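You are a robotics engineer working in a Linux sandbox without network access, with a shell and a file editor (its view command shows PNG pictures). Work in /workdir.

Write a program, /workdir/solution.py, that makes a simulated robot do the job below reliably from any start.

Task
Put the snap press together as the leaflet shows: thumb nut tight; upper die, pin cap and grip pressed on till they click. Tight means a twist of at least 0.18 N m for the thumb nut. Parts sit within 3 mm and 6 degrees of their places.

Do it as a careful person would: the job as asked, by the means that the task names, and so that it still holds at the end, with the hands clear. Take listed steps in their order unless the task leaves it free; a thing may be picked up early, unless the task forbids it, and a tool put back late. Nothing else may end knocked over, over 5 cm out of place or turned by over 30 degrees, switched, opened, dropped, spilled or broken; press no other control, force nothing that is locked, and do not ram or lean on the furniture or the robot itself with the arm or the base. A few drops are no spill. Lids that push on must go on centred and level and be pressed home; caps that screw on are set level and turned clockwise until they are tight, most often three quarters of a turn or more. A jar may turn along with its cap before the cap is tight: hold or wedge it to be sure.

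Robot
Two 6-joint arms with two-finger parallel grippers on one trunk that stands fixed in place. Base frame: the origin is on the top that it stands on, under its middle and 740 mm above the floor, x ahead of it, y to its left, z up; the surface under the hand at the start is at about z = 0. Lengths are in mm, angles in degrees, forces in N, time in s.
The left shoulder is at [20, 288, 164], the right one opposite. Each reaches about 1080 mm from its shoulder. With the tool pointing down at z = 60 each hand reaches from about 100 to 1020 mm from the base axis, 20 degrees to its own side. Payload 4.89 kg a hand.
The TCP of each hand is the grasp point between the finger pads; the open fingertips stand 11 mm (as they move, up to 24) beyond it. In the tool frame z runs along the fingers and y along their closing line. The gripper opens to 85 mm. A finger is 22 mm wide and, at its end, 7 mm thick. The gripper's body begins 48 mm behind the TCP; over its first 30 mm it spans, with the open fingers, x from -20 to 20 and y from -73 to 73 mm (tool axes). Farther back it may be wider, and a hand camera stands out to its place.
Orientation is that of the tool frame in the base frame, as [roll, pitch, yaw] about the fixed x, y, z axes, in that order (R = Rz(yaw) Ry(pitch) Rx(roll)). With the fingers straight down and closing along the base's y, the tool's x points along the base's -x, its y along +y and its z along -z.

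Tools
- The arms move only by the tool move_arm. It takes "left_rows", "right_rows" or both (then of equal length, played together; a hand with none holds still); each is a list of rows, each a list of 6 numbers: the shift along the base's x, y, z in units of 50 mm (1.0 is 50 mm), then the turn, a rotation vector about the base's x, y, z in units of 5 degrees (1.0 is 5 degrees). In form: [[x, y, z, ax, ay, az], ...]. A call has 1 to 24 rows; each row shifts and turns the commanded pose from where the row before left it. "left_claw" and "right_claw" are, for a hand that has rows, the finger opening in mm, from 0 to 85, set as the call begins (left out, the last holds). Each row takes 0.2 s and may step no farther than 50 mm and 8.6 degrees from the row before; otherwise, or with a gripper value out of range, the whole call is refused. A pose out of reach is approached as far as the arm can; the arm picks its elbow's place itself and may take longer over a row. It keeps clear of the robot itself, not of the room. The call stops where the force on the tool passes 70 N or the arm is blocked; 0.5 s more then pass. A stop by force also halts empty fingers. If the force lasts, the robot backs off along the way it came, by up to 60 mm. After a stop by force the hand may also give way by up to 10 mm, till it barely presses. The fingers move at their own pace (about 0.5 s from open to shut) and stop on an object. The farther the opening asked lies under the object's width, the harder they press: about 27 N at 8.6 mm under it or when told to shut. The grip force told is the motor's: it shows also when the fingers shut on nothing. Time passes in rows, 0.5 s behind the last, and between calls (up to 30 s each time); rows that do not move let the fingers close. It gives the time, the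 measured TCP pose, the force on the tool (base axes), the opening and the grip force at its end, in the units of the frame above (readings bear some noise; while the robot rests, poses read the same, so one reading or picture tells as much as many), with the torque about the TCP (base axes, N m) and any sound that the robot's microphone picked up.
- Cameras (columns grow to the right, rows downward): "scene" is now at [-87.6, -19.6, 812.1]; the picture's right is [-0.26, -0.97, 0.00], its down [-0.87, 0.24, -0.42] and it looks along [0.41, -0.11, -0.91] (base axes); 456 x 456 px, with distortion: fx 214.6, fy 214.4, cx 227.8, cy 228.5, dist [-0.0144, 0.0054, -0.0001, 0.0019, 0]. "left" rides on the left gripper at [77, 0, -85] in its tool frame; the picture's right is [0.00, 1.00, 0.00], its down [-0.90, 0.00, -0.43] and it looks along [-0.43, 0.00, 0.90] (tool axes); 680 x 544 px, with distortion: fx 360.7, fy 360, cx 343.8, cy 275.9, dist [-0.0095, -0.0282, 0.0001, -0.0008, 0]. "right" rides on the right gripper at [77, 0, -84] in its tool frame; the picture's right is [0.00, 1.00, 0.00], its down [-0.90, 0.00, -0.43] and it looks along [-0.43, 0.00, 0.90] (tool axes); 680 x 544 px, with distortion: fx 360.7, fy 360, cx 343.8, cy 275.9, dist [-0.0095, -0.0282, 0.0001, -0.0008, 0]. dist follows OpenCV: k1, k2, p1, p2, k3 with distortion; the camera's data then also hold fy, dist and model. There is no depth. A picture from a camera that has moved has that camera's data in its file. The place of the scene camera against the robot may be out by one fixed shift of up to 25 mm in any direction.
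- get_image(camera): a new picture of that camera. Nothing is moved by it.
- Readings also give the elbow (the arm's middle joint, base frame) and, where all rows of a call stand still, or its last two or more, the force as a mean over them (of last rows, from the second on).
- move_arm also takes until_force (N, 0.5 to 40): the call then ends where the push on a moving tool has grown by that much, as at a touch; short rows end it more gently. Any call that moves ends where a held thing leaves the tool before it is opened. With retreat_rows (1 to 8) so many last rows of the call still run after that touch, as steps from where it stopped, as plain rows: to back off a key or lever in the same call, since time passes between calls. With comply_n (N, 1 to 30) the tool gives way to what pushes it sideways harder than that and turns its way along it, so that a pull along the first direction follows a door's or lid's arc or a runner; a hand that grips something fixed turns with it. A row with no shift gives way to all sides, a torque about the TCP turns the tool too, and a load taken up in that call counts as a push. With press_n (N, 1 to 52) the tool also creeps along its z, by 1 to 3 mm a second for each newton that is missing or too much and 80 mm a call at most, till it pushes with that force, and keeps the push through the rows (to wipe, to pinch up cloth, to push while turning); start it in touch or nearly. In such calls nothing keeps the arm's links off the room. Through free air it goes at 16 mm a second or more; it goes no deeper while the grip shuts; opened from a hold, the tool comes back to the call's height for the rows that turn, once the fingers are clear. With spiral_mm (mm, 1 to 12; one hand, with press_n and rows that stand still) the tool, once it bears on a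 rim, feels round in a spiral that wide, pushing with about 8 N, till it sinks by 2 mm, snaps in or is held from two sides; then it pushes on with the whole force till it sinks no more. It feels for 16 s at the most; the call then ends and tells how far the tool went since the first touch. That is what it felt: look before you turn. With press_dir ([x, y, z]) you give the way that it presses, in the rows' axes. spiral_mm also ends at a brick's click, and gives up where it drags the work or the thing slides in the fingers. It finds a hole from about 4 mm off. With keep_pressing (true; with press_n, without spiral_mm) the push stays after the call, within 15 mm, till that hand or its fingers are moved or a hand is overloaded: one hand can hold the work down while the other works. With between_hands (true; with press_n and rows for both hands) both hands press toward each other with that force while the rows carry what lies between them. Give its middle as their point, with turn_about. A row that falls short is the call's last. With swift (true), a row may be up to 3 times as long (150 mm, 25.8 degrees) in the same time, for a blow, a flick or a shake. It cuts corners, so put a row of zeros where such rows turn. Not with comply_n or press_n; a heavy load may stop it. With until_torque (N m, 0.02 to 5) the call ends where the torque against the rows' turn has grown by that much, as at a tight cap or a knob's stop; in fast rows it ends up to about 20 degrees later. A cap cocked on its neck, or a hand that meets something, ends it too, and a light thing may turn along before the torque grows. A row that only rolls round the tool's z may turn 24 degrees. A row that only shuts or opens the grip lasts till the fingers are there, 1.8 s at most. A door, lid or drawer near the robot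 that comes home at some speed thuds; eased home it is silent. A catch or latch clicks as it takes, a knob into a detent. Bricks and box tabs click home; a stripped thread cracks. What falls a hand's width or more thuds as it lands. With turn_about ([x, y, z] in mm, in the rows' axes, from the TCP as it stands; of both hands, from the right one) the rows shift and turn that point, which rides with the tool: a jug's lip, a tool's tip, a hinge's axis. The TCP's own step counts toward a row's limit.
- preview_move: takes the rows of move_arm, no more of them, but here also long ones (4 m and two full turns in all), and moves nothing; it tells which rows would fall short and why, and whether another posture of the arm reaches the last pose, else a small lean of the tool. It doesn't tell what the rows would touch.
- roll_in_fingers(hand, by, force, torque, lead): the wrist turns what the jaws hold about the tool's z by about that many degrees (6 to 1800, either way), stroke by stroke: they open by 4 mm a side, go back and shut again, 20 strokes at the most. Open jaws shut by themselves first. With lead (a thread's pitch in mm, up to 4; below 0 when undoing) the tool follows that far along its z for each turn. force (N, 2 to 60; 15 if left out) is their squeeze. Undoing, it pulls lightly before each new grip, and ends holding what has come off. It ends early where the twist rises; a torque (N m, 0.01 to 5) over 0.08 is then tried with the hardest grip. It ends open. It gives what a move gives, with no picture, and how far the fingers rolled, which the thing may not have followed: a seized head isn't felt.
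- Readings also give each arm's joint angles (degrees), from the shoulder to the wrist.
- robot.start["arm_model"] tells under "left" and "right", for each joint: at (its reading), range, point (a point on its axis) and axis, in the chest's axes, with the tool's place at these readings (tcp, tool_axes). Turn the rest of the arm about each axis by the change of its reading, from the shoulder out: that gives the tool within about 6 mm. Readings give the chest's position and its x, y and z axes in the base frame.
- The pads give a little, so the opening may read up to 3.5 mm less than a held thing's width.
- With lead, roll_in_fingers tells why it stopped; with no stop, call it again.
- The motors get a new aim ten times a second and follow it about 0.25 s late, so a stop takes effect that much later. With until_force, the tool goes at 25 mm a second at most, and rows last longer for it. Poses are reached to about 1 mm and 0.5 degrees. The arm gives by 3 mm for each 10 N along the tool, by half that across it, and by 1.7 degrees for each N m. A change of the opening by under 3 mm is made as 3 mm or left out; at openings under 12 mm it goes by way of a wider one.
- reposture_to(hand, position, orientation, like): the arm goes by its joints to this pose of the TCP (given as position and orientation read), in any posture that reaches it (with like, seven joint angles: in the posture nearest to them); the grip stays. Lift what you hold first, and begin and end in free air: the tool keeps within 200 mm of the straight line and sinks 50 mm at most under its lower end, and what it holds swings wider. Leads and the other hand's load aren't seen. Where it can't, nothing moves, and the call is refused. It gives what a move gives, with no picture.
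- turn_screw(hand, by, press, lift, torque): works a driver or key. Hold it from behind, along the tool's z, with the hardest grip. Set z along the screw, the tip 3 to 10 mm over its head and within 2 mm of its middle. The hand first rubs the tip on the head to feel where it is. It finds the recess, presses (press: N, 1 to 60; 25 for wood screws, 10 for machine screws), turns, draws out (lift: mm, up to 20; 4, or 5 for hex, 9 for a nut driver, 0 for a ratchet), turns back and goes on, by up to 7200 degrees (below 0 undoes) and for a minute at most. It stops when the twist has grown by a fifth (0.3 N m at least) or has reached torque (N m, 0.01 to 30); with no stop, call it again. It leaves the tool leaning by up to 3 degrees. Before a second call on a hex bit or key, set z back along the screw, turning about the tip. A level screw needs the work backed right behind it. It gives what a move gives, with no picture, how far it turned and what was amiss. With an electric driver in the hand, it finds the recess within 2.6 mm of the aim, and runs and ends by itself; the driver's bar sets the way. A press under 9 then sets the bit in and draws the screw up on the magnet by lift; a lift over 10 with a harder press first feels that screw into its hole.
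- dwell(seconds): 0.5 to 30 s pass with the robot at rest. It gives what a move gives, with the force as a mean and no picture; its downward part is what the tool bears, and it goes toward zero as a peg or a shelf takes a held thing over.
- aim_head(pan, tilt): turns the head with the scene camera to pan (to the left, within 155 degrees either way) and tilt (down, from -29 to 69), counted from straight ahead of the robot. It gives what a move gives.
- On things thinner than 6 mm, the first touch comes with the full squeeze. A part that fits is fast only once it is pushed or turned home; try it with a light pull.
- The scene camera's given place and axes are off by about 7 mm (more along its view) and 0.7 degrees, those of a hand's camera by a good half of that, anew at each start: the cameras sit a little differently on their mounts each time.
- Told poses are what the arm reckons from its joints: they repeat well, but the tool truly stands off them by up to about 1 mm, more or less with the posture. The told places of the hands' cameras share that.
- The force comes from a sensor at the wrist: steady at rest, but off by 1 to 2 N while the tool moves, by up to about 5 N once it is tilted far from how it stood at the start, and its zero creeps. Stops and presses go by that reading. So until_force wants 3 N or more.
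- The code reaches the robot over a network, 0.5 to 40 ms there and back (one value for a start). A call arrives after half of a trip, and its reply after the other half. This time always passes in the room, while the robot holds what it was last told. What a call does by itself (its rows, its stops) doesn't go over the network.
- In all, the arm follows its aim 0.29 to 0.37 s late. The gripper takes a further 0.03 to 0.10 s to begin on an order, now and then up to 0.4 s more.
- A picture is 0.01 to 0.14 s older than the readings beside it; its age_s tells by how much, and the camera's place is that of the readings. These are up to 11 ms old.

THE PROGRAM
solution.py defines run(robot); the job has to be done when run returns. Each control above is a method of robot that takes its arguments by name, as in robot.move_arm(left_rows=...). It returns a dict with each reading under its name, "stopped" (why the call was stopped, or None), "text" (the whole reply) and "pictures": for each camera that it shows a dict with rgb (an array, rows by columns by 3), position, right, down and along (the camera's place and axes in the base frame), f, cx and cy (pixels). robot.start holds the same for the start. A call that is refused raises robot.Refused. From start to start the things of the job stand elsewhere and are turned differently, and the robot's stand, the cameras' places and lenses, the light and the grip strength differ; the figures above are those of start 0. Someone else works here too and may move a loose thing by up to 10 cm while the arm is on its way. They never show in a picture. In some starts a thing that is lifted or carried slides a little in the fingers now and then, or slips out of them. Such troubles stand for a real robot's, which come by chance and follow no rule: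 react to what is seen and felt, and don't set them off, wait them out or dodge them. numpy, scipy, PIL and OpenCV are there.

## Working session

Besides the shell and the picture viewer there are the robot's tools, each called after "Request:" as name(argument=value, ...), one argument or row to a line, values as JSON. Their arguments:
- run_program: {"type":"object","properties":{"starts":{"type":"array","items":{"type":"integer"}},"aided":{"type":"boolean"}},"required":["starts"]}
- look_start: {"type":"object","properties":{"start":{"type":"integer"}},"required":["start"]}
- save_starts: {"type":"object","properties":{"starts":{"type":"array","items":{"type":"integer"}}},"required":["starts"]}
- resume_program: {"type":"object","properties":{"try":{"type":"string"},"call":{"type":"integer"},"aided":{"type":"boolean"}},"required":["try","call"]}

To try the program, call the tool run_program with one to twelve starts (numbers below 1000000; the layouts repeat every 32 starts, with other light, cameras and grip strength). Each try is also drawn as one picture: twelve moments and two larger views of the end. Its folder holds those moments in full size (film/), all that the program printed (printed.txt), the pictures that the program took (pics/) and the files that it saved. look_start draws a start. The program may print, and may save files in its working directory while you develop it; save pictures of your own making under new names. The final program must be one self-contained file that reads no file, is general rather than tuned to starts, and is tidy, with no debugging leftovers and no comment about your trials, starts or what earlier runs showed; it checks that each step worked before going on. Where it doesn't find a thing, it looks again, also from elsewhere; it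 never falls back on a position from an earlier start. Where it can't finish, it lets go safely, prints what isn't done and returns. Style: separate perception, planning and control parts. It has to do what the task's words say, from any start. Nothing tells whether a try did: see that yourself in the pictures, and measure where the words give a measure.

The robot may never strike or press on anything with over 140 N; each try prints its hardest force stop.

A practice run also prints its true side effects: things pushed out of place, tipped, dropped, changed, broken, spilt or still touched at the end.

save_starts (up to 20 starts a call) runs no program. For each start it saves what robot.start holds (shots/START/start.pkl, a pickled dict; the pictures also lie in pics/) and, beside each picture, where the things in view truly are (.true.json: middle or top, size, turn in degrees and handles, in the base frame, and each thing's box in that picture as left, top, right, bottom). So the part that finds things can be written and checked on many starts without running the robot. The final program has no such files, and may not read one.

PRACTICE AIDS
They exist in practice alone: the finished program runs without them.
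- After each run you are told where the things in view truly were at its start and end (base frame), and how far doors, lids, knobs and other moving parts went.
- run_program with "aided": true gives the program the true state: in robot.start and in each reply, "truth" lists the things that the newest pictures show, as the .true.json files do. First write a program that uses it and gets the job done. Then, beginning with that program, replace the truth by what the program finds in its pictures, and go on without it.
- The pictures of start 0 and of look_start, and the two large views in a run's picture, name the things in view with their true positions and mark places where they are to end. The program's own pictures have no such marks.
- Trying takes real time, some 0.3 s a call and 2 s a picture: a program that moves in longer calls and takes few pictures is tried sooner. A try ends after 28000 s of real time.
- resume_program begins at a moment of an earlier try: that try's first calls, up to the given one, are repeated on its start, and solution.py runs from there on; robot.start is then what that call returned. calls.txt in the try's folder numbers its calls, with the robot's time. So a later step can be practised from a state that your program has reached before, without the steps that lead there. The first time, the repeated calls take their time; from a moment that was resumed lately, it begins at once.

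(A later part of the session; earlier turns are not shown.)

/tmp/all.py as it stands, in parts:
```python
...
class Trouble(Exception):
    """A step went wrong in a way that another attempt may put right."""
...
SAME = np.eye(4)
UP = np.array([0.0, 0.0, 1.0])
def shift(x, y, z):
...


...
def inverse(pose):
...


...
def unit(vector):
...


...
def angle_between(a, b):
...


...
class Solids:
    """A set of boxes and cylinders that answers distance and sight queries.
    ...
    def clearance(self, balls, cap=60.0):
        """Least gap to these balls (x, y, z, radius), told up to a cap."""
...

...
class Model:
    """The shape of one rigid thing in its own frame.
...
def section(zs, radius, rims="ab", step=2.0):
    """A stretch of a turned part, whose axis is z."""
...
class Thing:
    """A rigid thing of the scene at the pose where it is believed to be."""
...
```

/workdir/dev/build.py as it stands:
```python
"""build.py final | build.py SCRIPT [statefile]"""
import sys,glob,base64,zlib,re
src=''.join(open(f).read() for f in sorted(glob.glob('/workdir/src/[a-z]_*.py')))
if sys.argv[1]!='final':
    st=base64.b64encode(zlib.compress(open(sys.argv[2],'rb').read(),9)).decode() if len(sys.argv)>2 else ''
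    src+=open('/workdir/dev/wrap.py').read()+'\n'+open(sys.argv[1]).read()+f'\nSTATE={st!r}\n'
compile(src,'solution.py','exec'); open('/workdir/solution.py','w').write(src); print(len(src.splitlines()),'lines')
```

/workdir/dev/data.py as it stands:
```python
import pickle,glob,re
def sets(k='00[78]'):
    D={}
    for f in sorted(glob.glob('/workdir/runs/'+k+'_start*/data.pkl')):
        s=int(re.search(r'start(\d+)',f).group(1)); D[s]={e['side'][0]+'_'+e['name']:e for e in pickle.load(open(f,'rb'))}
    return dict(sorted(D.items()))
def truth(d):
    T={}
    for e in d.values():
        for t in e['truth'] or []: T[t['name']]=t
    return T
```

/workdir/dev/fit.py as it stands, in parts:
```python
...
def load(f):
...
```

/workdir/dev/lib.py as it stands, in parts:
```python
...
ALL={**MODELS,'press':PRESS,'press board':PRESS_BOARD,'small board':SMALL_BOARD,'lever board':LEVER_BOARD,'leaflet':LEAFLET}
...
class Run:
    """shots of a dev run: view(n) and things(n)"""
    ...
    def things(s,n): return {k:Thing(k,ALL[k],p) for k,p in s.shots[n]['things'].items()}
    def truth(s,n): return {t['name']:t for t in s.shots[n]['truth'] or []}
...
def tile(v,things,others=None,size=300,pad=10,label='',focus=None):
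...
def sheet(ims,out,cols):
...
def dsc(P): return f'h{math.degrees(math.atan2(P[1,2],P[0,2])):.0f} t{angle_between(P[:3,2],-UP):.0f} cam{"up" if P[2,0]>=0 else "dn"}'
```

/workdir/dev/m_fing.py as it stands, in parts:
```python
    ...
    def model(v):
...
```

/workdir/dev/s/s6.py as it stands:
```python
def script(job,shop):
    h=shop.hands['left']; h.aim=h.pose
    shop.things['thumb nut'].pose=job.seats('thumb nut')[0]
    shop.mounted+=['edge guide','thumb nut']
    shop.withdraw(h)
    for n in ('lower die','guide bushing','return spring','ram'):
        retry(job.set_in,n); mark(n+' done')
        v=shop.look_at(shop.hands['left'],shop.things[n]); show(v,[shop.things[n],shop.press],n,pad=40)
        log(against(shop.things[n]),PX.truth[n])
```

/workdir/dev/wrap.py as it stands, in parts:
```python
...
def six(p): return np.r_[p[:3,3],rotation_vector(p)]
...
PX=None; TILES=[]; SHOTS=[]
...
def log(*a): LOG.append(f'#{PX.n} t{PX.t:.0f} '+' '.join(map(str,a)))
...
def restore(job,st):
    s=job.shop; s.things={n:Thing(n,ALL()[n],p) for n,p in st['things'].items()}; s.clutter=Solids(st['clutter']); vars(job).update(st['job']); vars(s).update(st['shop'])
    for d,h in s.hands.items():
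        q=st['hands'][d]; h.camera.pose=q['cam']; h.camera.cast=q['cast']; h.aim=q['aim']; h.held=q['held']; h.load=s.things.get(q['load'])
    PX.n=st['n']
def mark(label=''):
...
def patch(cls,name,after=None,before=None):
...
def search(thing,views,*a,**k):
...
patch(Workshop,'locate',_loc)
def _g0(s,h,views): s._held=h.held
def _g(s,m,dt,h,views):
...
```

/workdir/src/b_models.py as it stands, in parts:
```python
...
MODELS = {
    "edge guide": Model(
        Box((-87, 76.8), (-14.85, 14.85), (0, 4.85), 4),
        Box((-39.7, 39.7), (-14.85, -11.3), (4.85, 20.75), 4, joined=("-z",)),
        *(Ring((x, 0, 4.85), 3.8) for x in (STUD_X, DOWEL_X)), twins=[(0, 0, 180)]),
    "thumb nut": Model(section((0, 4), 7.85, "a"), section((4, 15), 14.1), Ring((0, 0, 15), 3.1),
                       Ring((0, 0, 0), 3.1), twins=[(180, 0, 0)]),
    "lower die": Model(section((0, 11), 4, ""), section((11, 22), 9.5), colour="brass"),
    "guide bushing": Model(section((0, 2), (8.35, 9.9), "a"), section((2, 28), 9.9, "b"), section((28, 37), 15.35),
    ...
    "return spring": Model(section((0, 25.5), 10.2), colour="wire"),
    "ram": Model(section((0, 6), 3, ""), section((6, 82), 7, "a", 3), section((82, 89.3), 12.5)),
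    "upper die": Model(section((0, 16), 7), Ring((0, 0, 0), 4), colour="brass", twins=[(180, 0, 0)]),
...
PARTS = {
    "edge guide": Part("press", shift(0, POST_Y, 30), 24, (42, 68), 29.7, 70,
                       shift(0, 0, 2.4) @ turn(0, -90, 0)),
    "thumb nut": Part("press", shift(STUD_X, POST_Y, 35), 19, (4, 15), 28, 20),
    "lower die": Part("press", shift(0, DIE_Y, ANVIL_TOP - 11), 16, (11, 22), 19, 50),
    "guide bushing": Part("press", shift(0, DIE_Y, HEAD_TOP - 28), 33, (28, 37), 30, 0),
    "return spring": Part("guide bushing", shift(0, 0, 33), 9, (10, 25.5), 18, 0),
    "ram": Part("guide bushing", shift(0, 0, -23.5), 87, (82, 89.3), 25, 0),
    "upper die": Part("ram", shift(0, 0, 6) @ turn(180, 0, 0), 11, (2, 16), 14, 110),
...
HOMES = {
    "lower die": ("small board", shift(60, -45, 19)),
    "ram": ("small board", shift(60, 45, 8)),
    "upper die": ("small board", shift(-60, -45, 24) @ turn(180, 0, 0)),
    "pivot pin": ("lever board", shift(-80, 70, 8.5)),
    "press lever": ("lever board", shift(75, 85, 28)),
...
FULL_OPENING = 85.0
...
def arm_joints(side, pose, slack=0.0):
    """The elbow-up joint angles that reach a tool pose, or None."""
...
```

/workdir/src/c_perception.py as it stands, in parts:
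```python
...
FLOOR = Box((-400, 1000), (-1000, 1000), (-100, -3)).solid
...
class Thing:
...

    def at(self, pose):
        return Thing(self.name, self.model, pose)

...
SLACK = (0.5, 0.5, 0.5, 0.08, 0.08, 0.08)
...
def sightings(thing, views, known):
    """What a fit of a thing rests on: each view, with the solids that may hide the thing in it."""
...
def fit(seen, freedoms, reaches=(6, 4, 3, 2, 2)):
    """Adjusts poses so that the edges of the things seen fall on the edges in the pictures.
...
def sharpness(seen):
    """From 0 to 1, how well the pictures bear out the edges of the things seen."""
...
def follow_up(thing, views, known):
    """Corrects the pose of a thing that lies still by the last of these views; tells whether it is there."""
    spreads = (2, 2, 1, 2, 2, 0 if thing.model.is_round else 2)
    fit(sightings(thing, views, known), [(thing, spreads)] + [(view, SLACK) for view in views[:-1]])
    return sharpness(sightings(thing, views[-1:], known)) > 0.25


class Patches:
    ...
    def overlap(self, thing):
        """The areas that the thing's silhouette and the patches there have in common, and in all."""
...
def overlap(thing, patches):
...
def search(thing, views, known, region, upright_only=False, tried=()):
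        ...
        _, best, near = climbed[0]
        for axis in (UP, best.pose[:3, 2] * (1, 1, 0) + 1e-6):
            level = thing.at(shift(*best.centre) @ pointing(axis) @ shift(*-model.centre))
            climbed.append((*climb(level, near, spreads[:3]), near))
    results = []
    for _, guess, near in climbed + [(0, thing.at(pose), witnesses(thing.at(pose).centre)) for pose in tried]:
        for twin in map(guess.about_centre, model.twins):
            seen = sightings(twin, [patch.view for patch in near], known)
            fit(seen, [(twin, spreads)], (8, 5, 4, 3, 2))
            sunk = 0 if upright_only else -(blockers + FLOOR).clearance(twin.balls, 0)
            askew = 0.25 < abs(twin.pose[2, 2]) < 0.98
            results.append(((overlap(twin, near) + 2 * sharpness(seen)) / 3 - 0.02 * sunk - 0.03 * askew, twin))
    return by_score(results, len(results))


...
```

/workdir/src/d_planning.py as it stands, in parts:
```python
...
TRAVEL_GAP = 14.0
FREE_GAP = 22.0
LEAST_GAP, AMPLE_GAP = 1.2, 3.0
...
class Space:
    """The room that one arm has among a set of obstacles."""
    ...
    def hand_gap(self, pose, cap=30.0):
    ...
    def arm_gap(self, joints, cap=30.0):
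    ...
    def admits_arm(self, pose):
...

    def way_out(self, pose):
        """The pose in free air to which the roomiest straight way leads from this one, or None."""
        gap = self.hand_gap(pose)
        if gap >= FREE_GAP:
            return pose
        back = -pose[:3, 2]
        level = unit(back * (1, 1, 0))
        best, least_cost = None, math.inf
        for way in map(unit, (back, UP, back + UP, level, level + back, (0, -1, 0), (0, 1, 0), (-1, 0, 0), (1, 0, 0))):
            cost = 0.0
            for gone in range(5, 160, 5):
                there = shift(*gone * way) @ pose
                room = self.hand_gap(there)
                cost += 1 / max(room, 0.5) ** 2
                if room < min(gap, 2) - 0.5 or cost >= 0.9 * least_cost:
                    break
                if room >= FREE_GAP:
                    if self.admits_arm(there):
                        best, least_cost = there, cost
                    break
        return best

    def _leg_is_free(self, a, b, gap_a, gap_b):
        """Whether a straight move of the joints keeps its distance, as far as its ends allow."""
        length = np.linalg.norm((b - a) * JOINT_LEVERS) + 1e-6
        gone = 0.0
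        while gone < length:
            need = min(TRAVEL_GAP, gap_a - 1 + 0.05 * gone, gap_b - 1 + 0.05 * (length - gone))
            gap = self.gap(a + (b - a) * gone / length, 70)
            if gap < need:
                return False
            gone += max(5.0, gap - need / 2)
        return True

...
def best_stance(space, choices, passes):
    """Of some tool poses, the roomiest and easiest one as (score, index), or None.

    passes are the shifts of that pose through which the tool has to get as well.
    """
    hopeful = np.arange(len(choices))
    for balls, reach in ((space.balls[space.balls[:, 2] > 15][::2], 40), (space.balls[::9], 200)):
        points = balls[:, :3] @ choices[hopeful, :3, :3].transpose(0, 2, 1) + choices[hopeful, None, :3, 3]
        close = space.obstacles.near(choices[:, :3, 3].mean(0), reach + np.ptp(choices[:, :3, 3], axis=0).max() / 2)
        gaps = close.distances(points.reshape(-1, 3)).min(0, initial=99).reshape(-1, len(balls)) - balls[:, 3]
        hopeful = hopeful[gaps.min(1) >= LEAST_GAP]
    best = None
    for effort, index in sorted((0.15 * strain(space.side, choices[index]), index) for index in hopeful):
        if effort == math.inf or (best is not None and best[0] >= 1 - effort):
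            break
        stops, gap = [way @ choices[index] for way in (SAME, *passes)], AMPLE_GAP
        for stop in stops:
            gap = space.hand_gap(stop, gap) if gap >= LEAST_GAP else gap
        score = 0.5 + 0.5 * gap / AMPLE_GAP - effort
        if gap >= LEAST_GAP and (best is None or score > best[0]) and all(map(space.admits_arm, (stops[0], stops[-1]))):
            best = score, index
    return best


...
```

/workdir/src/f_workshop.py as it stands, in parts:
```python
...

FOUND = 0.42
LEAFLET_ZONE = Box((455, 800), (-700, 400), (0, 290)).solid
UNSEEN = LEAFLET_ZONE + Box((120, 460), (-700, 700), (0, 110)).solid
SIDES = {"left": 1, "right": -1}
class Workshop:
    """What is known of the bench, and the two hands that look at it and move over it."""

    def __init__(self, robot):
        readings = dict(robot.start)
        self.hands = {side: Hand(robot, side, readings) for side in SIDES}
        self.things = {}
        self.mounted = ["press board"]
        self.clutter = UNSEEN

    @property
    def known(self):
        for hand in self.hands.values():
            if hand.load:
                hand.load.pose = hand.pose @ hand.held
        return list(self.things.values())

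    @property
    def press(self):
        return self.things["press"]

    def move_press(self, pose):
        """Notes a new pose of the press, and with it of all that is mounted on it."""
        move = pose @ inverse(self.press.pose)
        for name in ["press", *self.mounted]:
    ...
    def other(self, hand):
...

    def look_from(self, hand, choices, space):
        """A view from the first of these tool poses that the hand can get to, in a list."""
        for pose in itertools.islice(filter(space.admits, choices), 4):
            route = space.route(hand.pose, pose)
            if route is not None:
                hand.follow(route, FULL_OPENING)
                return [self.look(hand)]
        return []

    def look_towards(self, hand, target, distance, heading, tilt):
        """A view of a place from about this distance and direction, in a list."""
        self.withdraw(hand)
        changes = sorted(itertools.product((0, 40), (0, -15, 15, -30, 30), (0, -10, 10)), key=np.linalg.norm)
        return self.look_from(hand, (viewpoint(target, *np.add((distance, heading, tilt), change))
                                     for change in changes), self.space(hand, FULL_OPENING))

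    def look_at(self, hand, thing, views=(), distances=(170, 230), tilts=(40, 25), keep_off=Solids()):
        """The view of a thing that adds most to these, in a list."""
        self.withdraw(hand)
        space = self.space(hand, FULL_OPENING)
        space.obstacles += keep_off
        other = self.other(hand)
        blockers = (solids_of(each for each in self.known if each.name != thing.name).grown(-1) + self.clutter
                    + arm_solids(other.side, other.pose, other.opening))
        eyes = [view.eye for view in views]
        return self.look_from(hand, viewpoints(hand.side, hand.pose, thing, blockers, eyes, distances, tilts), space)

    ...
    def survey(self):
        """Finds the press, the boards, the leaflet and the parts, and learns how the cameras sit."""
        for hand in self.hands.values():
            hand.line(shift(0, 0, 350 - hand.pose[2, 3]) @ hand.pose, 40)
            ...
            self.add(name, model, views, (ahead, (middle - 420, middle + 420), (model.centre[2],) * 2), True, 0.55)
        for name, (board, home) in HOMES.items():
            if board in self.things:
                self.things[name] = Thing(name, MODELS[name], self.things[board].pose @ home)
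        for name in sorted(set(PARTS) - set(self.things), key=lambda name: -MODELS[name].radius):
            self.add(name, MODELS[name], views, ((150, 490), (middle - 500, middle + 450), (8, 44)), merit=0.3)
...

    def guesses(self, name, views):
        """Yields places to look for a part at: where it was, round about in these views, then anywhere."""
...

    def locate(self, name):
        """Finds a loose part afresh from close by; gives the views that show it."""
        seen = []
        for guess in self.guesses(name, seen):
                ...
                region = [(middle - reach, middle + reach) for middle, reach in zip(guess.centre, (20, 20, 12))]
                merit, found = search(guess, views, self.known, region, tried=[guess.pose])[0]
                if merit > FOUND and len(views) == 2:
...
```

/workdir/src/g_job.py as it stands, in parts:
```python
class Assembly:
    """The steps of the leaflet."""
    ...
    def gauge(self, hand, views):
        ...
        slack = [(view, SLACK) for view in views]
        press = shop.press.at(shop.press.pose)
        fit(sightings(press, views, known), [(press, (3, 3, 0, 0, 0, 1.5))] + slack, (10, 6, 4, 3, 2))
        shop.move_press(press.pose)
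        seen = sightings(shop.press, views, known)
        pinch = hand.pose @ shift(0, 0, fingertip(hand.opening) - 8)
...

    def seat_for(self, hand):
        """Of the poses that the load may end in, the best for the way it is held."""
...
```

```bash
cd /workdir && python3 - <<'E'
p='src/b_models.py'; s=open(p).read()
s=s.replace('Model(section((0, 11), 4, ""), section((11, 22), 9.5), colour="brass")','Model(section((0, 11), 3.8, ""), section((11, 22.6), 9.5), colour="brass")')
s=s.replace('section((82, 89.3), 12.5)','section((82, 89.6), 12.5)').replace('(82, 89.3), 25','(82, 89.6), 25').replace('16, (11, 22), 19, 50','16, (11, 22.6), 19, 50')
open(p,'w').write(s)

p='src/c_perception.py'; s=open(p).read()
s=s.replace('''    def at(self, pose):
        return Thing''','''    @property
    def is_level(self):
        """Whether its z stands upright or lies flat."""
        return not 0.01 < abs(self.pose[2, 2]) < 0.99995

    def at(self, pose):
        return Thing''')
s=s.replace('''    spreads = (2, 2, 1, 2, 2, 0 if thing.model.is_round else 2)
''','''    lean = 0.2 if thing.is_level and abs(thing.pose[2, 2]) > 0.5 else 2
    spreads = (2, 2, 1, lean, lean, 0 if thing.model.is_round else 2)
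''')
s=s.replace('''            fit(seen, [(twin, spreads)], (8, 5, 4, 3, 2))
''','''            stands = model.is_round and twin.is_level and abs(twin.pose[2, 2]) > 0.5
            fit(seen, [(twin, (10, 10, 10, 0, 0, 0) if stands else spreads)], (8, 5, 4, 3, 2))
''')
s=s.replace('''            askew = 0.25 < abs(twin.pose[2, 2]) < 0.98
            results.append(((overlap(twin, near) + 2 * sharpness(seen)) / 3 - 0.02 * sunk - 0.03 * askew, twin))''','''            askew = 0.25 < abs(twin.pose[2, 2]) < 0.98
            merit = (overlap(twin, near) + 2 * sharpness(seen)) / 3
            results.append((merit - 0.02 * sunk - 0.03 * askew + 0.02 * stands, twin))''')
open(p,'w').write(s)

p='src/f_workshop.py'; s=open(p).read()
s=s.replace('''    def look_from(self, hand, choices, space):
        """A view from the first of these tool poses that the hand can get to, in a list."""
        for pose in itertools.islice(filter(space.admits, choices), 4):
''','''    def look_from(self, hand, choices, keep_off=Solids()):
        """A view from the first of these tool poses that the hand can get to, in a list."""
        space = self.space(hand, FULL_OPENING)
        for pose in itertools.islice(filter(Space(hand.side, space.obstacles + keep_off, FULL_OPENING).admits,
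                                            choices), 4):
''')
s=s.replace('''                                     for change in changes), self.space(hand, FULL_OPENING))''','''                                     for change in changes))''')
s=s.replace('''        space = self.space(hand, FULL_OPENING)
        space.obstacles += keep_off
        other''','''        other''').replace("blockers, eyes, distances, tilts), space)","blockers, eyes, distances, tilts), keep_off)")
s=s.replace('''    def guesses(self''','''    def track_press(self, views, hand):
        """Corrects the pose of the press by these views; if it isn't there, this hand looks for it."""
        press = self.press.at(self.press.pose)
        seen = sightings(press, views, self.known)
        fit(seen, [(press, (3, 3, 0, 0, 0, 1.5))] + [(view, SLACK) for view in views], (10, 6, 4, 3, 2))
        if sharpness(seen) > PRESS_SHARPNESS:
            self.move_press(press.pose)
            return
        x, y, z = press.centre
        views = [view for heading in (0, -60 * SIDES[hand.side])
                 for view in self.look_towards(hand, (x, y, z), 400, heading, 25)]
        others = [thing for thing in self.known if thing.name not in self.mounted]
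        for merit, found in search(press, views, others, ((x - 130, x + 130), (y - 130, y + 130), (z, z)), True)[:1]:
            if merit > FOUND:
                self.move_press(found.pose)
        raise Trouble("the press has been moved")

    def guesses(self''')
s=s.replace("FOUND = 0.42\n","FOUND = 0.42\nPRESS_SHARPNESS = 0.3\n")
open(p,'w').write(s)

p='src/g_job.py'; s=open(p).read()
s=s.replace('''        press = shop.press.at(shop.press.pose)
        fit(sightings(press, views, known), [(press, (3, 3, 0, 0, 0, 1.5))] + slack, (10, 6, 4, 3, 2))
        shop.move_press(press.pose)
''','''        shop.track_press(views, shop.other(hand))
''')
open(p,'w').write(s)

p='dev/build.py'; s=open(p).read()
s=s.replace("f'\\nSTATE={st!r}\\n'","f'\\nSTATE={st!r}\\nCALL={sys.argv[3] if len(sys.argv)>3 else None}\\n'")
open(p,'w').write(s)
p='dev/wrap.py'; s=open(p).read()
s=s.replace("    PX.n=st['n']","    PX.n=CALL or st['n']")
s=s.replace("def _g0(","""def _tp(s,r,dt,views,hand): log('  press',[round(sharpness(sightings(s.press,[v],s.known)),2) for v in views],six(s.press.pose),(PX.truth.get('press frame') or {}).get('centre'))
patch(Workshop,'track_press',_tp)
def _g0(""")
open(p,'w').write(s)
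E
python3 dev/build.py dev/s/s6.py runs/017_start5/state222.pkl 287
```

```text
1978 lines
```

Request:
resume_program(
  try="020_start5",
  call=287,
  aided=true,
)

```text
start 5: the program ran to its end; ended at 590 s after 20 calls; force stops 0; side effects: none; picture: runs/022_start5/film.png
truly, at the start (base frame, mm): lower die middle [388.0, 224.0, 31.0], turned 93.0 degrees; edge guide middle [357.0, -256.0, 29.0], turned 2.0 degrees; guide bushing middle [257.0, 258.0, 27.0], turned 147.0 degrees; return spring middle [301.0, 205.0, 21.0], turned 13.0 degrees; ram middle [383.0, 314.0, 53.0], turned 93.0 degrees; press lever middle [431.0, -233.0, 40.0], turned -88.0 degrees; pivot pin middle [275.0, -183.0, 34.0], turned 92.0 degrees; thumb nut middle [216.0, 399.0, 8.0], turned 38.0 degrees; upper die middle [268.0, 218.0, 16.0], turned 93.0 degrees; pin cap middle [313.0, -258.0, 15.0], turned 156.0 degrees; lever grip middle [316.0, -399.0, 12.0], turned 115.0 degrees; press leaflet middle [585.0, -240.0, 133.0], turned -90.0 degrees; small neck band middle [500.0, 347.0, 2.0], its own corners [[465.0, 268.0, 1.0], [531.0, 267.0, 1.0], [534.0, 268.0, 2.0], [468.0, 268.0, 3.0]], 56% lying open; lever board middle [357.0, -251.0, 15.0], turned -88.0 degrees; press frame middle [330.0, 30.0, 98.0], turned -90.0 degrees; small parts board middle [325.0, 266.0, 15.0], turned -87.0 degrees
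truly, at the end (base frame, mm): lower die middle [388.0, 224.0, 31.0], turned 93.0 degrees; edge guide middle [325.0, 36.0, 41.0], turned -90.0 degrees; guide bushing middle [257.0, 258.0, 27.0], turned 147.0 degrees; return spring middle [301.0, 205.0, 21.0], turned 13.0 degrees; ram middle [383.0, 314.0, 53.0], turned 93.0 degrees; press lever middle [432.0, -231.0, 40.0], turned -88.0 degrees; pivot pin middle [275.0, -183.0, 34.0], turned 93.0 degrees; thumb nut middle [260.0, 35.0, 42.0], turned -142.0 degrees; upper die middle [268.0, 218.0, 16.0], turned 93.0 degrees; pin cap middle [315.0, -257.0, 15.0], turned 157.0 degrees; lever grip middle [316.0, -399.0, 12.0], turned 115.0 degrees; small parts board middle [325.0, 266.0, 15.0], turned -87.0 degrees; small neck band middle [500.0, 347.0, 2.0], its own corners [[465.0, 268.0, 1.0], [531.0, 267.0, 1.0], [534.0, 268.0, 2.0], [468.0, 268.0, 3.0]], 56% lying open; press frame middle [330.0, 30.0, 98.0], turned -90.0 degrees; grey cardigan middle [295.0, 559.0, 28.0], its own corners (two of the hem, then the upper outer ends) [[303.0, 633.0, 3.0], [365.0, 480.0, 3.0], [294.0, 504.0, 5.0], [238.0, 561.0, 2.0]], the middle of its top edge [353.0, 586.0, 2.0], 16% lying open; orange shorts middle [275.0, -495.0, 42.0], its own corners (two of the hem, then the upper outer ends) [[227.0, -467.0, 1.0], [261.0, -551.0, 1.0], [313.0, -519.0, 4.0], [312.0, -470.0, 1.0]], the middle of its top edge [349.0, -475.0, 2.0], 19% lying open
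Trouble('gave up')
```

```bash
cd /workdir && cat runs/022*/log.txt | sed 's/np.float64//g' | grep -v "== state\|claw': 0" | cut -c1-230
```

```text
#294 t559   search 0.61 lower die c[386.83 224.    40.5 ] ax[ 0.18  0.01 -0.98] err[-1.17 -0.    9.5 ] tilt 0 2s
#294 t559 TROUBLE there is no way to take the lower die
#301 t576   search 0.61 lower die c[388.37 225.28  39.95] ax[ 0.   -0.05 -1.  ] err[0.37 1.28 8.95] tilt 0 1s
#301 t576 TROUBLE there is no way to take the lower die
#307 t590   search 0.60 lower die c[387.8  225.55  39.8 ] ax[-0.   -0.06 -1.  ] err[-0.2   1.55  8.8 ] tilt 0 1s
#307 t590 TROUBLE there is no way to take the lower die
#307 t590 Traceback (most recent call last):
  File "solution.py", line 1963, in run
    try: script(JOB,JOB.shop)
         ~~~~~~^^^^^^^^^^^^^^
  File "solution.py", line 1973, in script
    retry(job.set_in,n); mark(n+' done')
    ~~~~~^^^^^^^^^^^^^^
  File "solution.py", line 1946, in retry
    raise Trouble('gave up')
<run_path>.Trouble: gave up

#307 t590 end
```

```bash
cd /workdir && python3 - <<'E'
p='src/c_perception.py'; s=open(p).read()
s=s.replace('''            sunk = 0 if upright_only else -(blockers + FLOOR).clearance(twin.balls, 0)
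''','''            stayed = any(twin.is_near(pose, 5, 5) for pose in tried)
            sunk = 0 if upright_only or stayed else -(blockers + FLOOR).clearance(twin.balls, 0)
''').replace("- 0.03 * askew + 0.02 * stands, twin))","- 0.03 * askew + 0.02 * stands + 0.04 * stayed, twin))")
s=s.replace('''    def at(self, pose):
        return Thing''','''    def is_near(self, pose, distance, angle):
        axes = (2,) if self.model.is_round else (0, 2)
        return (np.linalg.norm(self.centre - self.at(pose).centre) < distance
                and all(angle_between(self.pose[:3, axis], pose[:3, axis]) < angle for axis in axes))

    def at(self, pose):
        return Thing''')
open(p,'w').write(s)
E
python3 dev/build.py dev/s/s6.py runs/017_start5/state222.pkl 287
```

```text
1984 lines
```

Request:
resume_program(
  try="020_start5",
  call=287,
  aided=true,
)

```text
start 5: the program ran to its end; ended at 614 s after 39 calls; force stops 0; side effects: none; picture: runs/023_start5/film.png
truly, at the start (base frame, mm): lower die middle [388.0, 224.0, 31.0], turned 93.0 degrees; edge guide middle [357.0, -256.0, 29.0], turned 2.0 degrees; guide bushing middle [257.0, 258.0, 27.0], turned 147.0 degrees; return spring middle [301.0, 205.0, 21.0], turned 13.0 degrees; ram middle [383.0, 314.0, 53.0], turned 93.0 degrees; press lever middle [431.0, -233.0, 40.0], turned -88.0 degrees; pivot pin middle [275.0, -183.0, 34.0], turned 92.0 degrees; thumb nut middle [216.0, 399.0, 8.0], turned 38.0 degrees; upper die middle [268.0, 218.0, 16.0], turned 93.0 degrees; pin cap middle [313.0, -258.0, 15.0], turned 156.0 degrees; lever grip middle [316.0, -399.0, 12.0], turned 115.0 degrees; press leaflet middle [585.0, -240.0, 133.0], turned -90.0 degrees; small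 neck band middle [500.0, 347.0, 2.0], its own corners [[465.0, 268.0, 1.0], [531.0, 267.0, 1.0], [534.0, 268.0, 2.0], [468.0, 268.0, 3.0]], 56% lying open; lever board middle [357.0, -251.0, 15.0], turned -88.0 degrees; press frame middle [330.0, 30.0, 98.0], turned -90.0 degrees; small parts board middle [325.0, 266.0, 15.0], turned -87.0 degrees
truly, at the end (base frame, mm): lower die middle [388.0, 224.0, 31.0], turned 96.0 degrees; edge guide middle [325.0, 36.0, 41.0], turned -90.0 degrees; guide bushing middle [257.0, 258.0, 27.0], turned 147.0 degrees; return spring middle [301.0, 205.0, 21.0], turned 13.0 degrees; ram middle [383.0, 314.0, 53.0], turned 93.0 degrees; press lever middle [432.0, -231.0, 40.0], turned -88.0 degrees; pivot pin middle [275.0, -183.0, 34.0], turned 93.0 degrees; thumb nut middle [260.0, 35.0, 42.0], turned -142.0 degrees; upper die middle [268.0, 218.0, 16.0], turned 93.0 degrees; pin cap middle [315.0, -257.0, 15.0], turned 157.0 degrees; lever grip middle [316.0, -399.0, 12.0], turned 115.0 degrees; small parts board middle [325.0, 266.0, 15.0], turned -87.0 degrees; small neck band middle [500.0, 347.0, 2.0], its own corners [[465.0, 268.0, 1.0], [531.0, 267.0, 1.0], [534.0, 268.0, 2.0], [468.0, 268.0, 3.0]], 56% lying open; press frame middle [330.0, 30.0, 98.0], turned -90.0 degrees; orange shorts middle [275.0, -495.0, 42.0], its own corners (two of the hem, then the upper outer ends) [[227.0, -467.0, 1.0], [261.0, -551.0, 1.0], [313.0, -519.0, 4.0], [312.0, -470.0, 1.0]], the middle of its top edge [349.0, -475.0, 2.0], 19% lying open; grey cardigan middle [295.0, 559.0, 28.0], its own corners (two of the hem, then the upper outer ends) [[303.0, 633.0, 3.0], [365.0, 480.0, 3.0], [294.0, 504.0, 5.0], [238.0, 561.0, 2.0]],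 the middle of its top edge [353.0, 586.0, 2.0], 16% lying open
Trouble('gave up')
```

```bash
cd /workdir && cat runs/023*/log.txt | sed 's/np.float64//g' | grep -v "== state\|claw': 0" | cut -c1-230
```

```text
#294 t560   search 0.74 lower die c[388.93 224.39  29.19] ax[0. 0. 1.] err[ 0.93  0.39 -1.81] tilt 0 2s
#294 t560   plan left tcp[14.02 -5.1  31.74] pick h163 t70 camup set h120 t70 camup 5s
#298 t571   follow 0.51 d[-0.89 -0.65 -0.01] lower die c[388.04 223.75  29.18] ax[ 0. -0.  1.] err[ 0.04 -0.25 -1.82] tilt 0
#301 t574   follow 0.48 d[-0.1  -0.2  -0.34] lower die c[387.93 223.54  28.84] ax[ 0. -0.  1.] err[-0.07 -0.46 -2.16] tilt 0
#306 t581   picked lower die opening 18.8 cpu 9s
#308 t583 TROUBLE the left arm finds no free way
#314 t589   search 0.17 lower die c[416.62 203.01  77.  ] ax[ 0. -0.  1.] err[ 28.62 -20.99  46.  ] tilt 0 1s
#314 t589   search 0.60 lower die c[387.69 223.65  40.88] ax[ 0.06  0.   -1.  ] err[-0.31 -0.35  9.88] tilt 0 2s
#320 t598   search 0.68 lower die c[387.81 223.74  40.6 ] ax[ 0.05 -0.02 -1.  ] err[-0.19 -0.26  9.6 ] tilt 0 1s
#320 t598 TROUBLE there is no way to take the lower die
#326 t614   search 0.68 lower die c[387.95 224.01  40.46] ax[ 0.06 -0.03 -1.  ] err[-0.05  0.01  9.46] tilt 0 1s
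#326 t614 TROUBLE there is no way to take the lower die
#326 t614 Traceback (most recent call last):
  File "solution.py", line 1969, in run
    try: script(JOB,JOB.shop)
         ~~~~~~^^^^^^^^^^^^^^
  File "solution.py", line 1979, in script
    retry(job.set_in,n); mark(n+' done')
    ~~~~~^^^^^^^^^^^^^^
  File "solution.py", line 1952, in retry
    raise Trouble('gave up')
<run_path>.Trouble: gave up

#326 t614 end
```

```bash
cd /workdir && cat >> dev/lib.py <<'E'
class FakeHand:
    def __init__(s,side,pose,opening): s.side,s.pose,s.opening,s.load,s.held=side,pose,opening,None,SAME
def shop_of(path,openings=(85,85)):
    st=pickle.load(open(path,'rb')); s=Workshop.__new__(Workshop)
    s.things={n:Thing(n,ALL[n],p) for n,p in st['things'].items()}; s.clutter=Solids(st['clutter']); vars(s).update(st['shop'])
    s.hands={}
    for (d,q),o in zip(st['hands'].items(),openings):
        h=s.hands[d]=FakeHand(d,q['aim'],o); h.held=q['held']; h.load=s.things.get(q['load'])
        if h.load: h.opening=PARTS[h.load.name].width
    j=Assembly(s); vars(j).update(st['job']); return j,s
E
cat > /tmp/t21.py <<'E'
exec(open('/workdir/dev/lib.py').read())
job,shop=shop_of('runs/023_start5/state306.pkl'); h=shop.hands['left']
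seat=job.seat_for(h); P=seat@shift(0,0,16)@inverse(h.held); print(dsc(P),P[:3,3])
sp=shop.space(h); print('gap',sp.hand_gap(P),sp.hand_gap(h.pose)); e=sp.way_out(P); print(e is not None and e[:3,3]-P[:3,3])
for w in (-P[:3,2],UP,(0,-1,0),unit(-P[:3,2]*(1,1,0))):
    print([(round(sp.hand_gap(shift(*g*np.array(w))@P)),bool(sp.admits_arm(shift(*g*np.array(w))@P))) for g in range(0,100,10)])
o=sp.way_out(h.pose); print(o[:3,3]-h.pose[:3,3],arm_joints('left',o),arm_joints('left',P))
E
OMP_NUM_THREADS=1 python3 /tmp/t21.py
```

```text
h120 t70 camup [338.   -17.67  80.07]
gap 4.999995002561052 19.83816173962507
False
[(5, True), (7, True), (7, True), (7, True), (10, True), (18, True), (27, False), (30, False), (30, False), (30, False)]
[(5, True), (0, True), (-7, True), (-9, True), (-10, True), (-9, True), (-11, True), (-12, True), (-2, True), (8, True)]
[(5, True), (5, True), (5, True), (13, True), (18, True), (20, True), (21, True), (21, True), (21, True), (21, True)]
[(5, True), (5, True), (5, True), (13, True), (17, False), (14, False), (12, False), (12, False), (12, False), (12, False)]
[0. 0. 5.] [13.23 37.55 89.7  57.4  93.93 -1.37] [ 47.99  53.32  60.91  44.78 101.36  -4.16]
```

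```bash
cd /workdir && cat > /tmp/t22.py <<'E'
exec(open('/workdir/dev/lib.py').read())
R=Run('021_start5'); R2=Run('023_start5')
M=Model(section((0, 11), 3.8, ""), section((11, 22), 9.5,"a"), section((22,23),(9.5,8.5),"b"), colour="brass")
ims=[]
for m in (MODELS['lower die'],M):
  V=[R.view(n) for n in(227,230,234,240)]+[R2.view(n) for n in list(R2.shots)[:2]]
  T=R.things(230); t=Thing('lower die',m,shift(388,224,19))
  fit(sightings(t,V,T.values()),[(t,(2,2,2,0,0,0))]+[(v,SLACK) for v in V],(4,3,2,2)); print(t.pose[:3,3],sharpness(sightings(t,V,T.values())))
  ims+=[tile(v,[t],T['small board'].solids,size=300) for v in V]
sheet(ims,'/tmp/a.png',6)
E
OMP_NUM_THREADS=1 python3 /tmp/t22.py
```

```text
[388.13 224.23  17.63] 0.5654411
[387.85 224.16  19.01] 0.6428932
```

View /tmp/a.png

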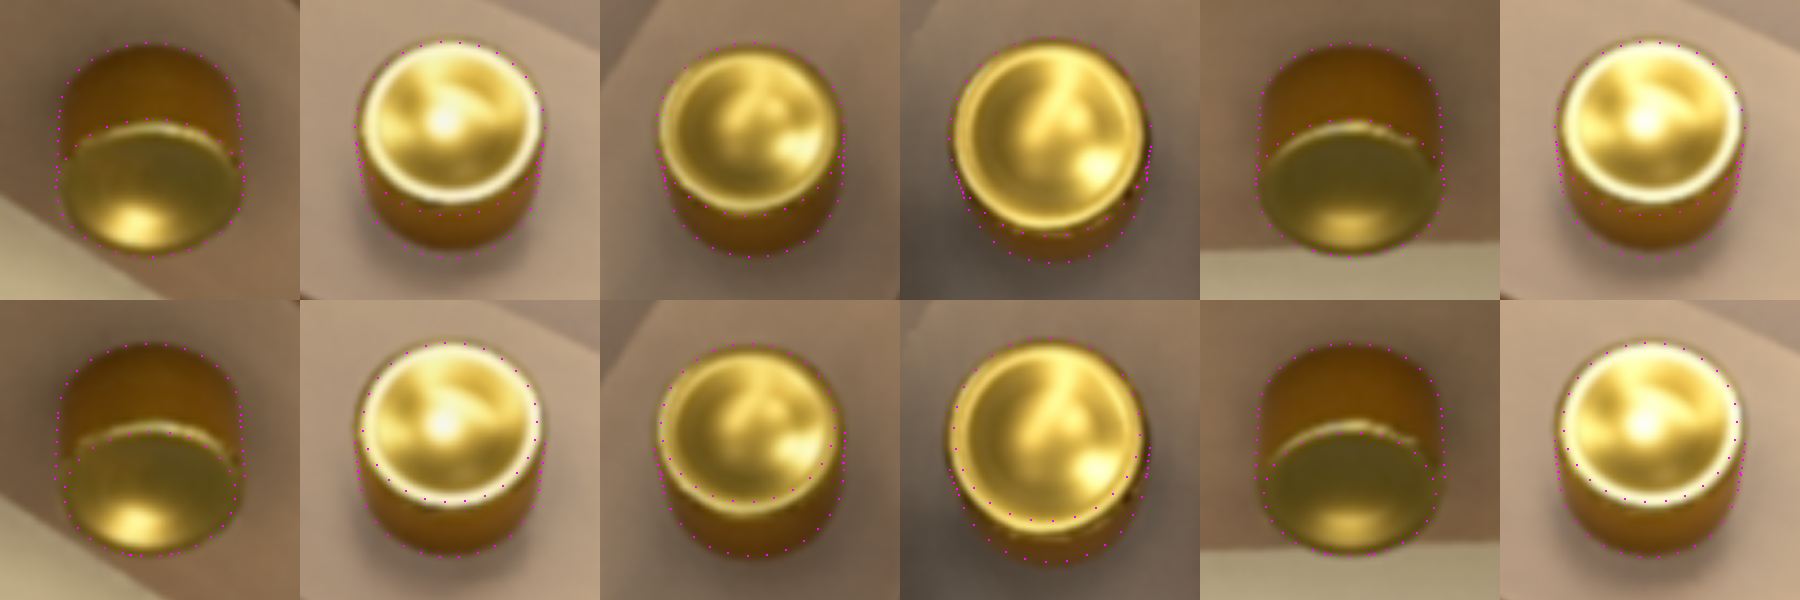

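```bash
cd /workdir && python3 - <<'E'
p='src/b_models.py'; s=open(p).read()
s=s.replace('Model(section((0, 11), 3.8, ""), section((11, 22.6), 9.5), colour="brass")','''Model(section((0, 11), 3.8, ""), section((11, 22), 9.5, "a"), section((22, 22.9), (9.5, 8.7), "b"),
                       colour="brass")''').replace("(11, 22.6), 19","(11, 22), 19")
open(p,'w').write(s)

p='src/d_planning.py'; s=open(p).read()
a=s.index('    def way_out('); b=s.index('    def _leg_is_free')
s=s[:a]+'''    def way_out(self, pose, wanted=FREE_GAP):
        """The pose in free air to which the roomiest straight way leads from this one, or None."""
        gap = self.hand_gap(pose)
        if gap >= wanted:
            return pose
        back = -pose[:3, 2]
        level = unit(back * (1, 1, 0))
        best, least_cost = None, math.inf
        for way in map(unit, (back, UP, back + UP, level, level + back, (0, -1, 0), (0, 1, 0), (-1, 0, 0), (1, 0, 0),
                              (0, -2, 1))):
            cost = 0.0
            for gone in range(5, 160, 5):
                there = shift(*gone * way) @ pose
                room = self.hand_gap(there)
                cost += 1 / max(room, 0.5) ** 2
                if room < min(gap, 2) - 0.5 or cost >= 0.9 * least_cost:
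                    break
                if room >= wanted:
                    if self.admits_arm(there):
                        best, least_cost = there, cost
                    break
        return self.way_out(pose, wanted - 7) if best is None and wanted > TRAVEL_GAP else best

'''+s[b:]
s=s.replace('''        score = 0.5 + 0.5 * gap / AMPLE_GAP - effort
        if gap >= LEAST_GAP and (best is None or score > best[0]) and all(map(space.admits_arm, (stops[0], stops[-1]))):
            best = score, index
''','''        score = 0.5 + 0.5 * gap / AMPLE_GAP - effort
        if gap >= LEAST_GAP and (best is None or score > best[0]) and all(map(space.admits_arm, (stops[0], stops[-1]))):
            score -= 0.15 * (1 - space.arm_gap(arm_joints(space.side, stops[0]), 50) / 50)
            best = max(best or (score, index), (score, index))
''')
open(p,'w').write(s)

p='src/f_workshop.py'; s=open(p).read()
s=s.replace('''    def locate(self, name):
        """Finds a loose part afresh from close by; gives the views that show it."""
''','''    def homes(self, name):
        """The pose of a part on its board, in a list, if it has a place there."""
        board, home = HOMES.get(name, (None, None))
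        return [self.things[board].pose @ home] if board in self.things else []

    def locate(self, name):
        """Finds a loose part afresh from close by; gives the views that show it."""
''').replace("tried=[guess.pose])[0]","tried=[guess.pose, *self.homes(name)])[0]")
s=s.replace('''        for name, (board, home) in HOMES.items():
            if board in self.things:
                self.things[name] = Thing(name, MODELS[name], self.things[board].pose @ home)
''','''        self.things.update({name: Thing(name, MODELS[name], home) for name in PARTS for home in self.homes(name)})
''')
open(p,'w').write(s)
E
python3 dev/build.py dev/s/s6.py runs/017_start5/state222.pkl 287
```

```text
1990 lines
```

Request:
resume_program(
  try="020_start5",
  call=287,
  aided=true,
)

```text
start 5: the program ran to its end; ended at 795 s after 155 calls; force stops 0; side effects: sp ram is still touched; picture: runs/024_start5/film.png
truly, at the start (base frame, mm): lower die middle [388.0, 224.0, 31.0], turned 93.0 degrees; edge guide middle [357.0, -256.0, 29.0], turned 2.0 degrees; guide bushing middle [257.0, 258.0, 27.0], turned 147.0 degrees; return spring middle [301.0, 205.0, 21.0], turned 13.0 degrees; ram middle [383.0, 314.0, 53.0], turned 93.0 degrees; press lever middle [431.0, -233.0, 40.0], turned -88.0 degrees; pivot pin middle [275.0, -183.0, 34.0], turned 92.0 degrees; thumb nut middle [216.0, 399.0, 8.0], turned 38.0 degrees; upper die middle [268.0, 218.0, 16.0], turned 93.0 degrees; pin cap middle [313.0, -258.0, 15.0], turned 156.0 degrees; lever grip middle [316.0, -399.0, 12.0], turned 115.0 degrees; press leaflet middle [585.0, -240.0, 133.0], turned -90.0 degrees; small neck band middle [500.0, 347.0, 2.0], its own corners [[465.0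, 268.0, 1.0], [531.0, 267.0, 1.0], [534.0, 268.0, 2.0], [468.0, 268.0, 3.0]], 56% lying open; lever board middle [357.0, -251.0, 15.0], turned -88.0 degrees; press frame middle [330.0, 30.0, 98.0], turned -90.0 degrees; small parts board middle [325.0, 266.0, 15.0], turned -87.0 degrees
truly, at the end (base frame, mm): lower die middle [330.0, -5.0, 44.0], turned 50.0 degrees; edge guide middle [325.0, 36.0, 41.0], turned -90.0 degrees; guide bushing middle [330.0, -5.0, 121.0], turned 112.0 degrees; return spring middle [326.0, -1.0, 146.0], turned 0.0 degrees; ram middle [329.0, 479.0, 293.0], turned 90.0 degrees; press lever middle [432.0, -231.0, 40.0], turned -88.0 degrees; pivot pin middle [275.0, -183.0, 34.0], turned 93.0 degrees; thumb nut middle [260.0, 35.0, 42.0], turned -142.0 degrees; upper die middle [268.0, 218.0, 16.0], turned 93.0 degrees; pin cap middle [315.0, -257.0, 15.0], turned 157.0 degrees; lever grip middle [316.0, -399.0, 12.0], turned 115.0 degrees; press frame middle [330.0, 30.0, 98.0], turned -90.0 degrees; small parts board middle [325.0, 266.0, 15.0], turned -87.0 degrees; grey cardigan middle [295.0, 559.0, 28.0], its own corners (two of the hem, then the upper outer ends) [[303.0, 633.0, 3.0], [365.0, 480.0, 3.0], [294.0, 504.0, 5.0], [238.0, 561.0, 2.0]], the middle of its top edge [353.0, 586.0, 2.0], 16% lying open; press leaflet middle [585.0, -240.0, 133.0], turned -90.0 degrees; lever board middle [358.0, -249.0, 15.0], turned -87.0 degrees
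TypeError("'float' object is not subscriptable")
```

```bash
cd /workdir && cat runs/024*/log.txt | sed 's/np.float64//g' | grep -v "== state\|claw': 0" | cut -c1-230
```

```text
#294 t560   search 0.81 lower die c[388.45 224.42  30.27] ax[0. 0. 1.] err[ 0.45  0.42 -0.73] tilt 0 1s
#294 t560   plan left tcp[10.48 -3.81 34.44] pick h163 t60 camup set h120 t60 camup 4s
#298 t569   follow 0.58 d[-0.28 -0.67 -0.32] lower die c[388.17 223.75  29.95] ax[0. 0. 1.] err[ 0.17 -0.25 -1.05] tilt 0
#304 t577   follow 0.57 d[-0.15  0.02 -0.27] lower die c[388.02 223.77  29.68] ax[0. 0. 1.] err[ 0.02 -0.23 -1.32] tilt 0
#310 t585   picked lower die opening 18.8 cpu 8s
#319 t605   press [np.float32(0.62), np.float32(0.63)] [330.7   30.39   0.    -0.    -0.    -0.17] [330.0, 30.0, 98.0]
#319 t605   gauge 0.51 views 2 d[ 1.15  0.58 -0.53] r[-0.12 -0.02 -0.3 ] slack [ 0.91 -0.72 -0.86] [-0.15 -0.29 -1.1 ] lower die c[331.6   -4.87  60.12] ax[-0.01 -0.    1.  ] err[0.6  0.13 0.12] tilt 1 | host [0. 0. 0.]
#321 t609    [move_arm] {'until_force': 6} l:p[336.1 -14.4  65.6] F[0.6 2.6 0.6] T[-0.27 -0.01  0.43] o18.8 g43.8 stop=stopped in row 8 (left hand): ASKED 
#321 t609   slide left 0.45 F[0.6 2.6 0.6]
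#326 t615 lower die c[330.68  -4.67  43.45] ax[-0.  0.  1.] err[ 0.68  0.33 -0.55] tilt 0 {'name': 'lower die', 'centre': [330.0, -5.0, 44.0], 'size': [19.0, 19.0, 23.0], 'yaw': 50.0, 'tilt': 0, 'foot_top_z': [32.0, 55.0]}
#334 t627   search 0.70 guide bushing c[257.25 258.21  26.36] ax[-0.01 -0.04  1.  ] err[ 0.25  0.21 -0.64] tilt 0 2s
#334 t627   plan left tcp[ 0.   -0.   52.99] pick h82 t3 camup set h-88 t0 camdn 7s
#337 t639   follow 0.63 d[-0.2  -0.33  0.13] guide bushing c[257.05 257.89  26.49] ax[ 0.   -0.01  1.  ] err[ 0.05 -0.11 -0.51] tilt 0
#343 t646   follow 0.63 d[-0.1   0.07  0.08] guide bushing c[256.95 257.95  26.57] ax[ 0.   -0.01  1.  ] err[-0.05 -0.05 -0.43] tilt 0
#347 t652   picked guide bushing opening 30.8 cpu 11s
#355 t669   press [np.float32(0.64), np.float32(0.62)] [330.78  29.81   0.    -0.    -0.     0.01] [330.0, 30.0, 98.0]
#355 t669   gauge 0.63 views 2 d[-0.68  0.37  0.05] r[ 0.3  -0.13  0.  ] slack [ 0.66  0.36 -0.21] [-0.65 -0.17  0.26] guide bushing c[331.17  -5.43 153.42] ax[0. 0. 1.] err[ 1.17 -0.43 -0.58] tilt 0 | host [0. 0. 0.]
#358 t676    [move_arm] {'until_force': 6} l:p[330.1  -5.  155.2] F[0.6 0.  1.1] T[-0.03  0.05  0.02] o30.8 g43.6 stop=stopped in row 15 (left hand): ASKED 
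#358 t676   slide left -0.19 F[0.6 0.  1.1]
#363 t683 guide bushing c[330.78  -5.19 120.5 ] ax[-0.  0.  1.] err[ 0.78 -0.19 -0.5 ] tilt 0 {'name': 'guide bushing', 'centre': [330.0, -5.0, 121.0], 'size': [31.0, 29.0, 37.0], 'yaw': 112.0, 'tilt': 0, 'foot_top_z': [102.0, 139
#370 t694   search 0.69 return spring c[302.13 204.96  20.16] ax[0.   0.01 1.  ] err[ 1.13 -0.04 -0.84] tilt 0 1s
#370 t694   plan left tcp[ 0.   -0.   32.16] pick h-92 t1 camdn set h-82 t0 camdn 0s
#373 t698   follow 0.40 d[-0.19 -0.15 -0.23] return spring c[301.93 204.81  19.93] ax[0.   0.01 1.  ] err[ 0.93 -0.19 -1.07] tilt 0
#376 t702   follow 0.37 d[-0.15 -0.26  0.15] return spring c[301.79 204.56  20.08] ax[0.   0.01 1.  ] err[ 0.79 -0.44 -0.92] tilt 0
#380 t707   picked return spring opening 21.1 cpu 3s
#387 t716   press [np.float32(0.67), np.float32(0.64)] [330.82  30.     0.    -0.    -0.     0.04] [330.0, 30.0, 98.0]
#387 t716   gauge 0.47 views 2 d[-0.66  1.57 -1.26] r[-0.3   0.71  0.02] slack [0.61 0.33 0.04] [-0.58 -0.28  0.16] return spring c[331.88  -4.87 157.75] ax[ 0.01 -0.01  1.  ] err[0.88 0.13 0.75] tilt 1 | host [  0.22 -34.73 101.5
#389 t720    [move_arm] {'until_force': 6} l:p[329.9  -4.6 165.2] F[ 0.2 -0.3  0.9] T[0.02 0.   0.  ] o21.1 g43.8 stop=stopped in row 5 (left hand): ASKED 
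#389 t720   slide left -0.01 F[ 0.2 -0.3  0.9]
#394 t726 return spring c[331.13  -4.55 147.25] ax[0. 0. 1.] err[ 1.13 -0.55  0.25] tilt 0 {'name': 'return spring', 'centre': [330.0, -4.0, 147.0], 'size': [21.0, 20.0, 26.0], 'yaw': -16.0, 'tilt': 0, 'foot_top_z': [134.0, 160.0]
#401 t735   search 0.58 ram c[384.29 313.46  51.48] ax[0. 0. 1.] err[ 1.29 -0.54 -1.52] tilt 180 2s
#401 t735   plan left tcp[ -0.    -0.   104.34] pick h-104 t0 camup set h-111 t0 camdn 0s
#404 t740   follow 0.53 d[-0.42  0.54 -0.46] ram c[383.87 314.    51.01] ax[-0.  0.  1.] err[ 0.87 -0.   -1.99] tilt 180
#410 t747   follow 0.59 d[ 0.33 -0.04 -0.26] ram c[384.19 313.95  50.75] ax[-0. -0.  1.] err[ 1.19 -0.05 -2.25] tilt 180
#413 t751   picked ram opening 24.8 cpu 3s
#421 t761   press [np.float32(0.61), np.float32(0.69)] [330.79  30.     0.    -0.    -0.     0.04] [330.0, 30.0, 98.0]
#421 t761   gauge 0.52 views 2 d[ 1.89  1.18 -0.89] r[0.18 1.25 0.  ] slack [0.6  0.32 0.08] [-0.57 -0.29  0.2 ] ram c[331.07  -2.5  211.14] ax[ 0.02 -0.    1.  ] err[ 0.07  0.5  -0.86] tilt 179 | host [  0.12 -34.71 101.7 ]
#425 t768    [move_arm] {'until_force': 6} l:p[331.9  -5.3 256.4] F[-0.3  0.2  1.2] T[ 0.   -0.04 -0.01] o24.8 g44.2 stop=stopped in row 8 (left hand): ASKED 
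#425 t768   slide left 74.71 F[-0.3  0.2  1.2]
#425 t768 TROUBLE the ram stops 74.7 mm short
#431 t776   search 0.54 ram c[333.27  -4.85 197.31] ax[-0.  0.  1.] err[ 1.27  1.15 -1.69] tilt 179 2s
#431 t776   plan right tcp[  0.    -0.   104.34] pick h-34 t0 camdn set h-158 t0 camup 0s
#436 t788   follow 0.15 d[0.1  0.01 0.05] ram c[333.37  -4.84 197.36] ax[-0.  0.  1.] err[   4.37 -483.84  -95.64] tilt 180
#436 t788 TROUBLE the ram has been moved
#442 t795   search 0.14 ram c[333.36  -5.45 196.79] ax[-0.  0.  1.] err[   4.36 -484.45  -96.21] tilt 180 0s
#442 t795   search 0.29 ram c[459.    70.34  40.76] ax[ 0.58 -0.81  0.11] err[ 130.   -408.66 -252.24] tilt 180 2s
#442 t795          ~^^^^^^^^^^^^^
  File "solution.py", line 1690, in locate
    merit, found = search(guess, views, self.known, region, tried=[guess.pose, *self.homes(name)])[0]
                   ~~~~~~^^^^^^^^^^^^^^^^^^^^^^^^^^^^^^^^^^^^^^^^^^^^^^^^^^^^^^^^^^^^^^^^^^^^^^^^^
  File "solution.py", line 1937, in search
    t0=time.process_time(); R=_search(thing,views,*a,**k)
                              ~~~~~~~^^^^^^^^^^^^^^^^^^^^
  File "solution.py", line 1011, in search
    for spot in spots(patches, model.girth, region, 16 if np.ptp(region[0]) > 99 and not upright_only else 8):
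                ~~~~~^^^^^^^^^^^^^^^^^^^^^^^^^^^^^^^^^^^^^^^^^^^^^^^^^^^^^^^^^^^^^^^^^^^^^^^^^^^^^^^^^^^^^^^^
  File "solution.py", line 972, in spots
    scores, grid, found = scores[scores > 0.04], grid[scores > 0.04], []
                          ~~~~~~^^^^^^^^^^^^^^^
TypeError: 'float' object is not subscriptable

#442 t795 end
```

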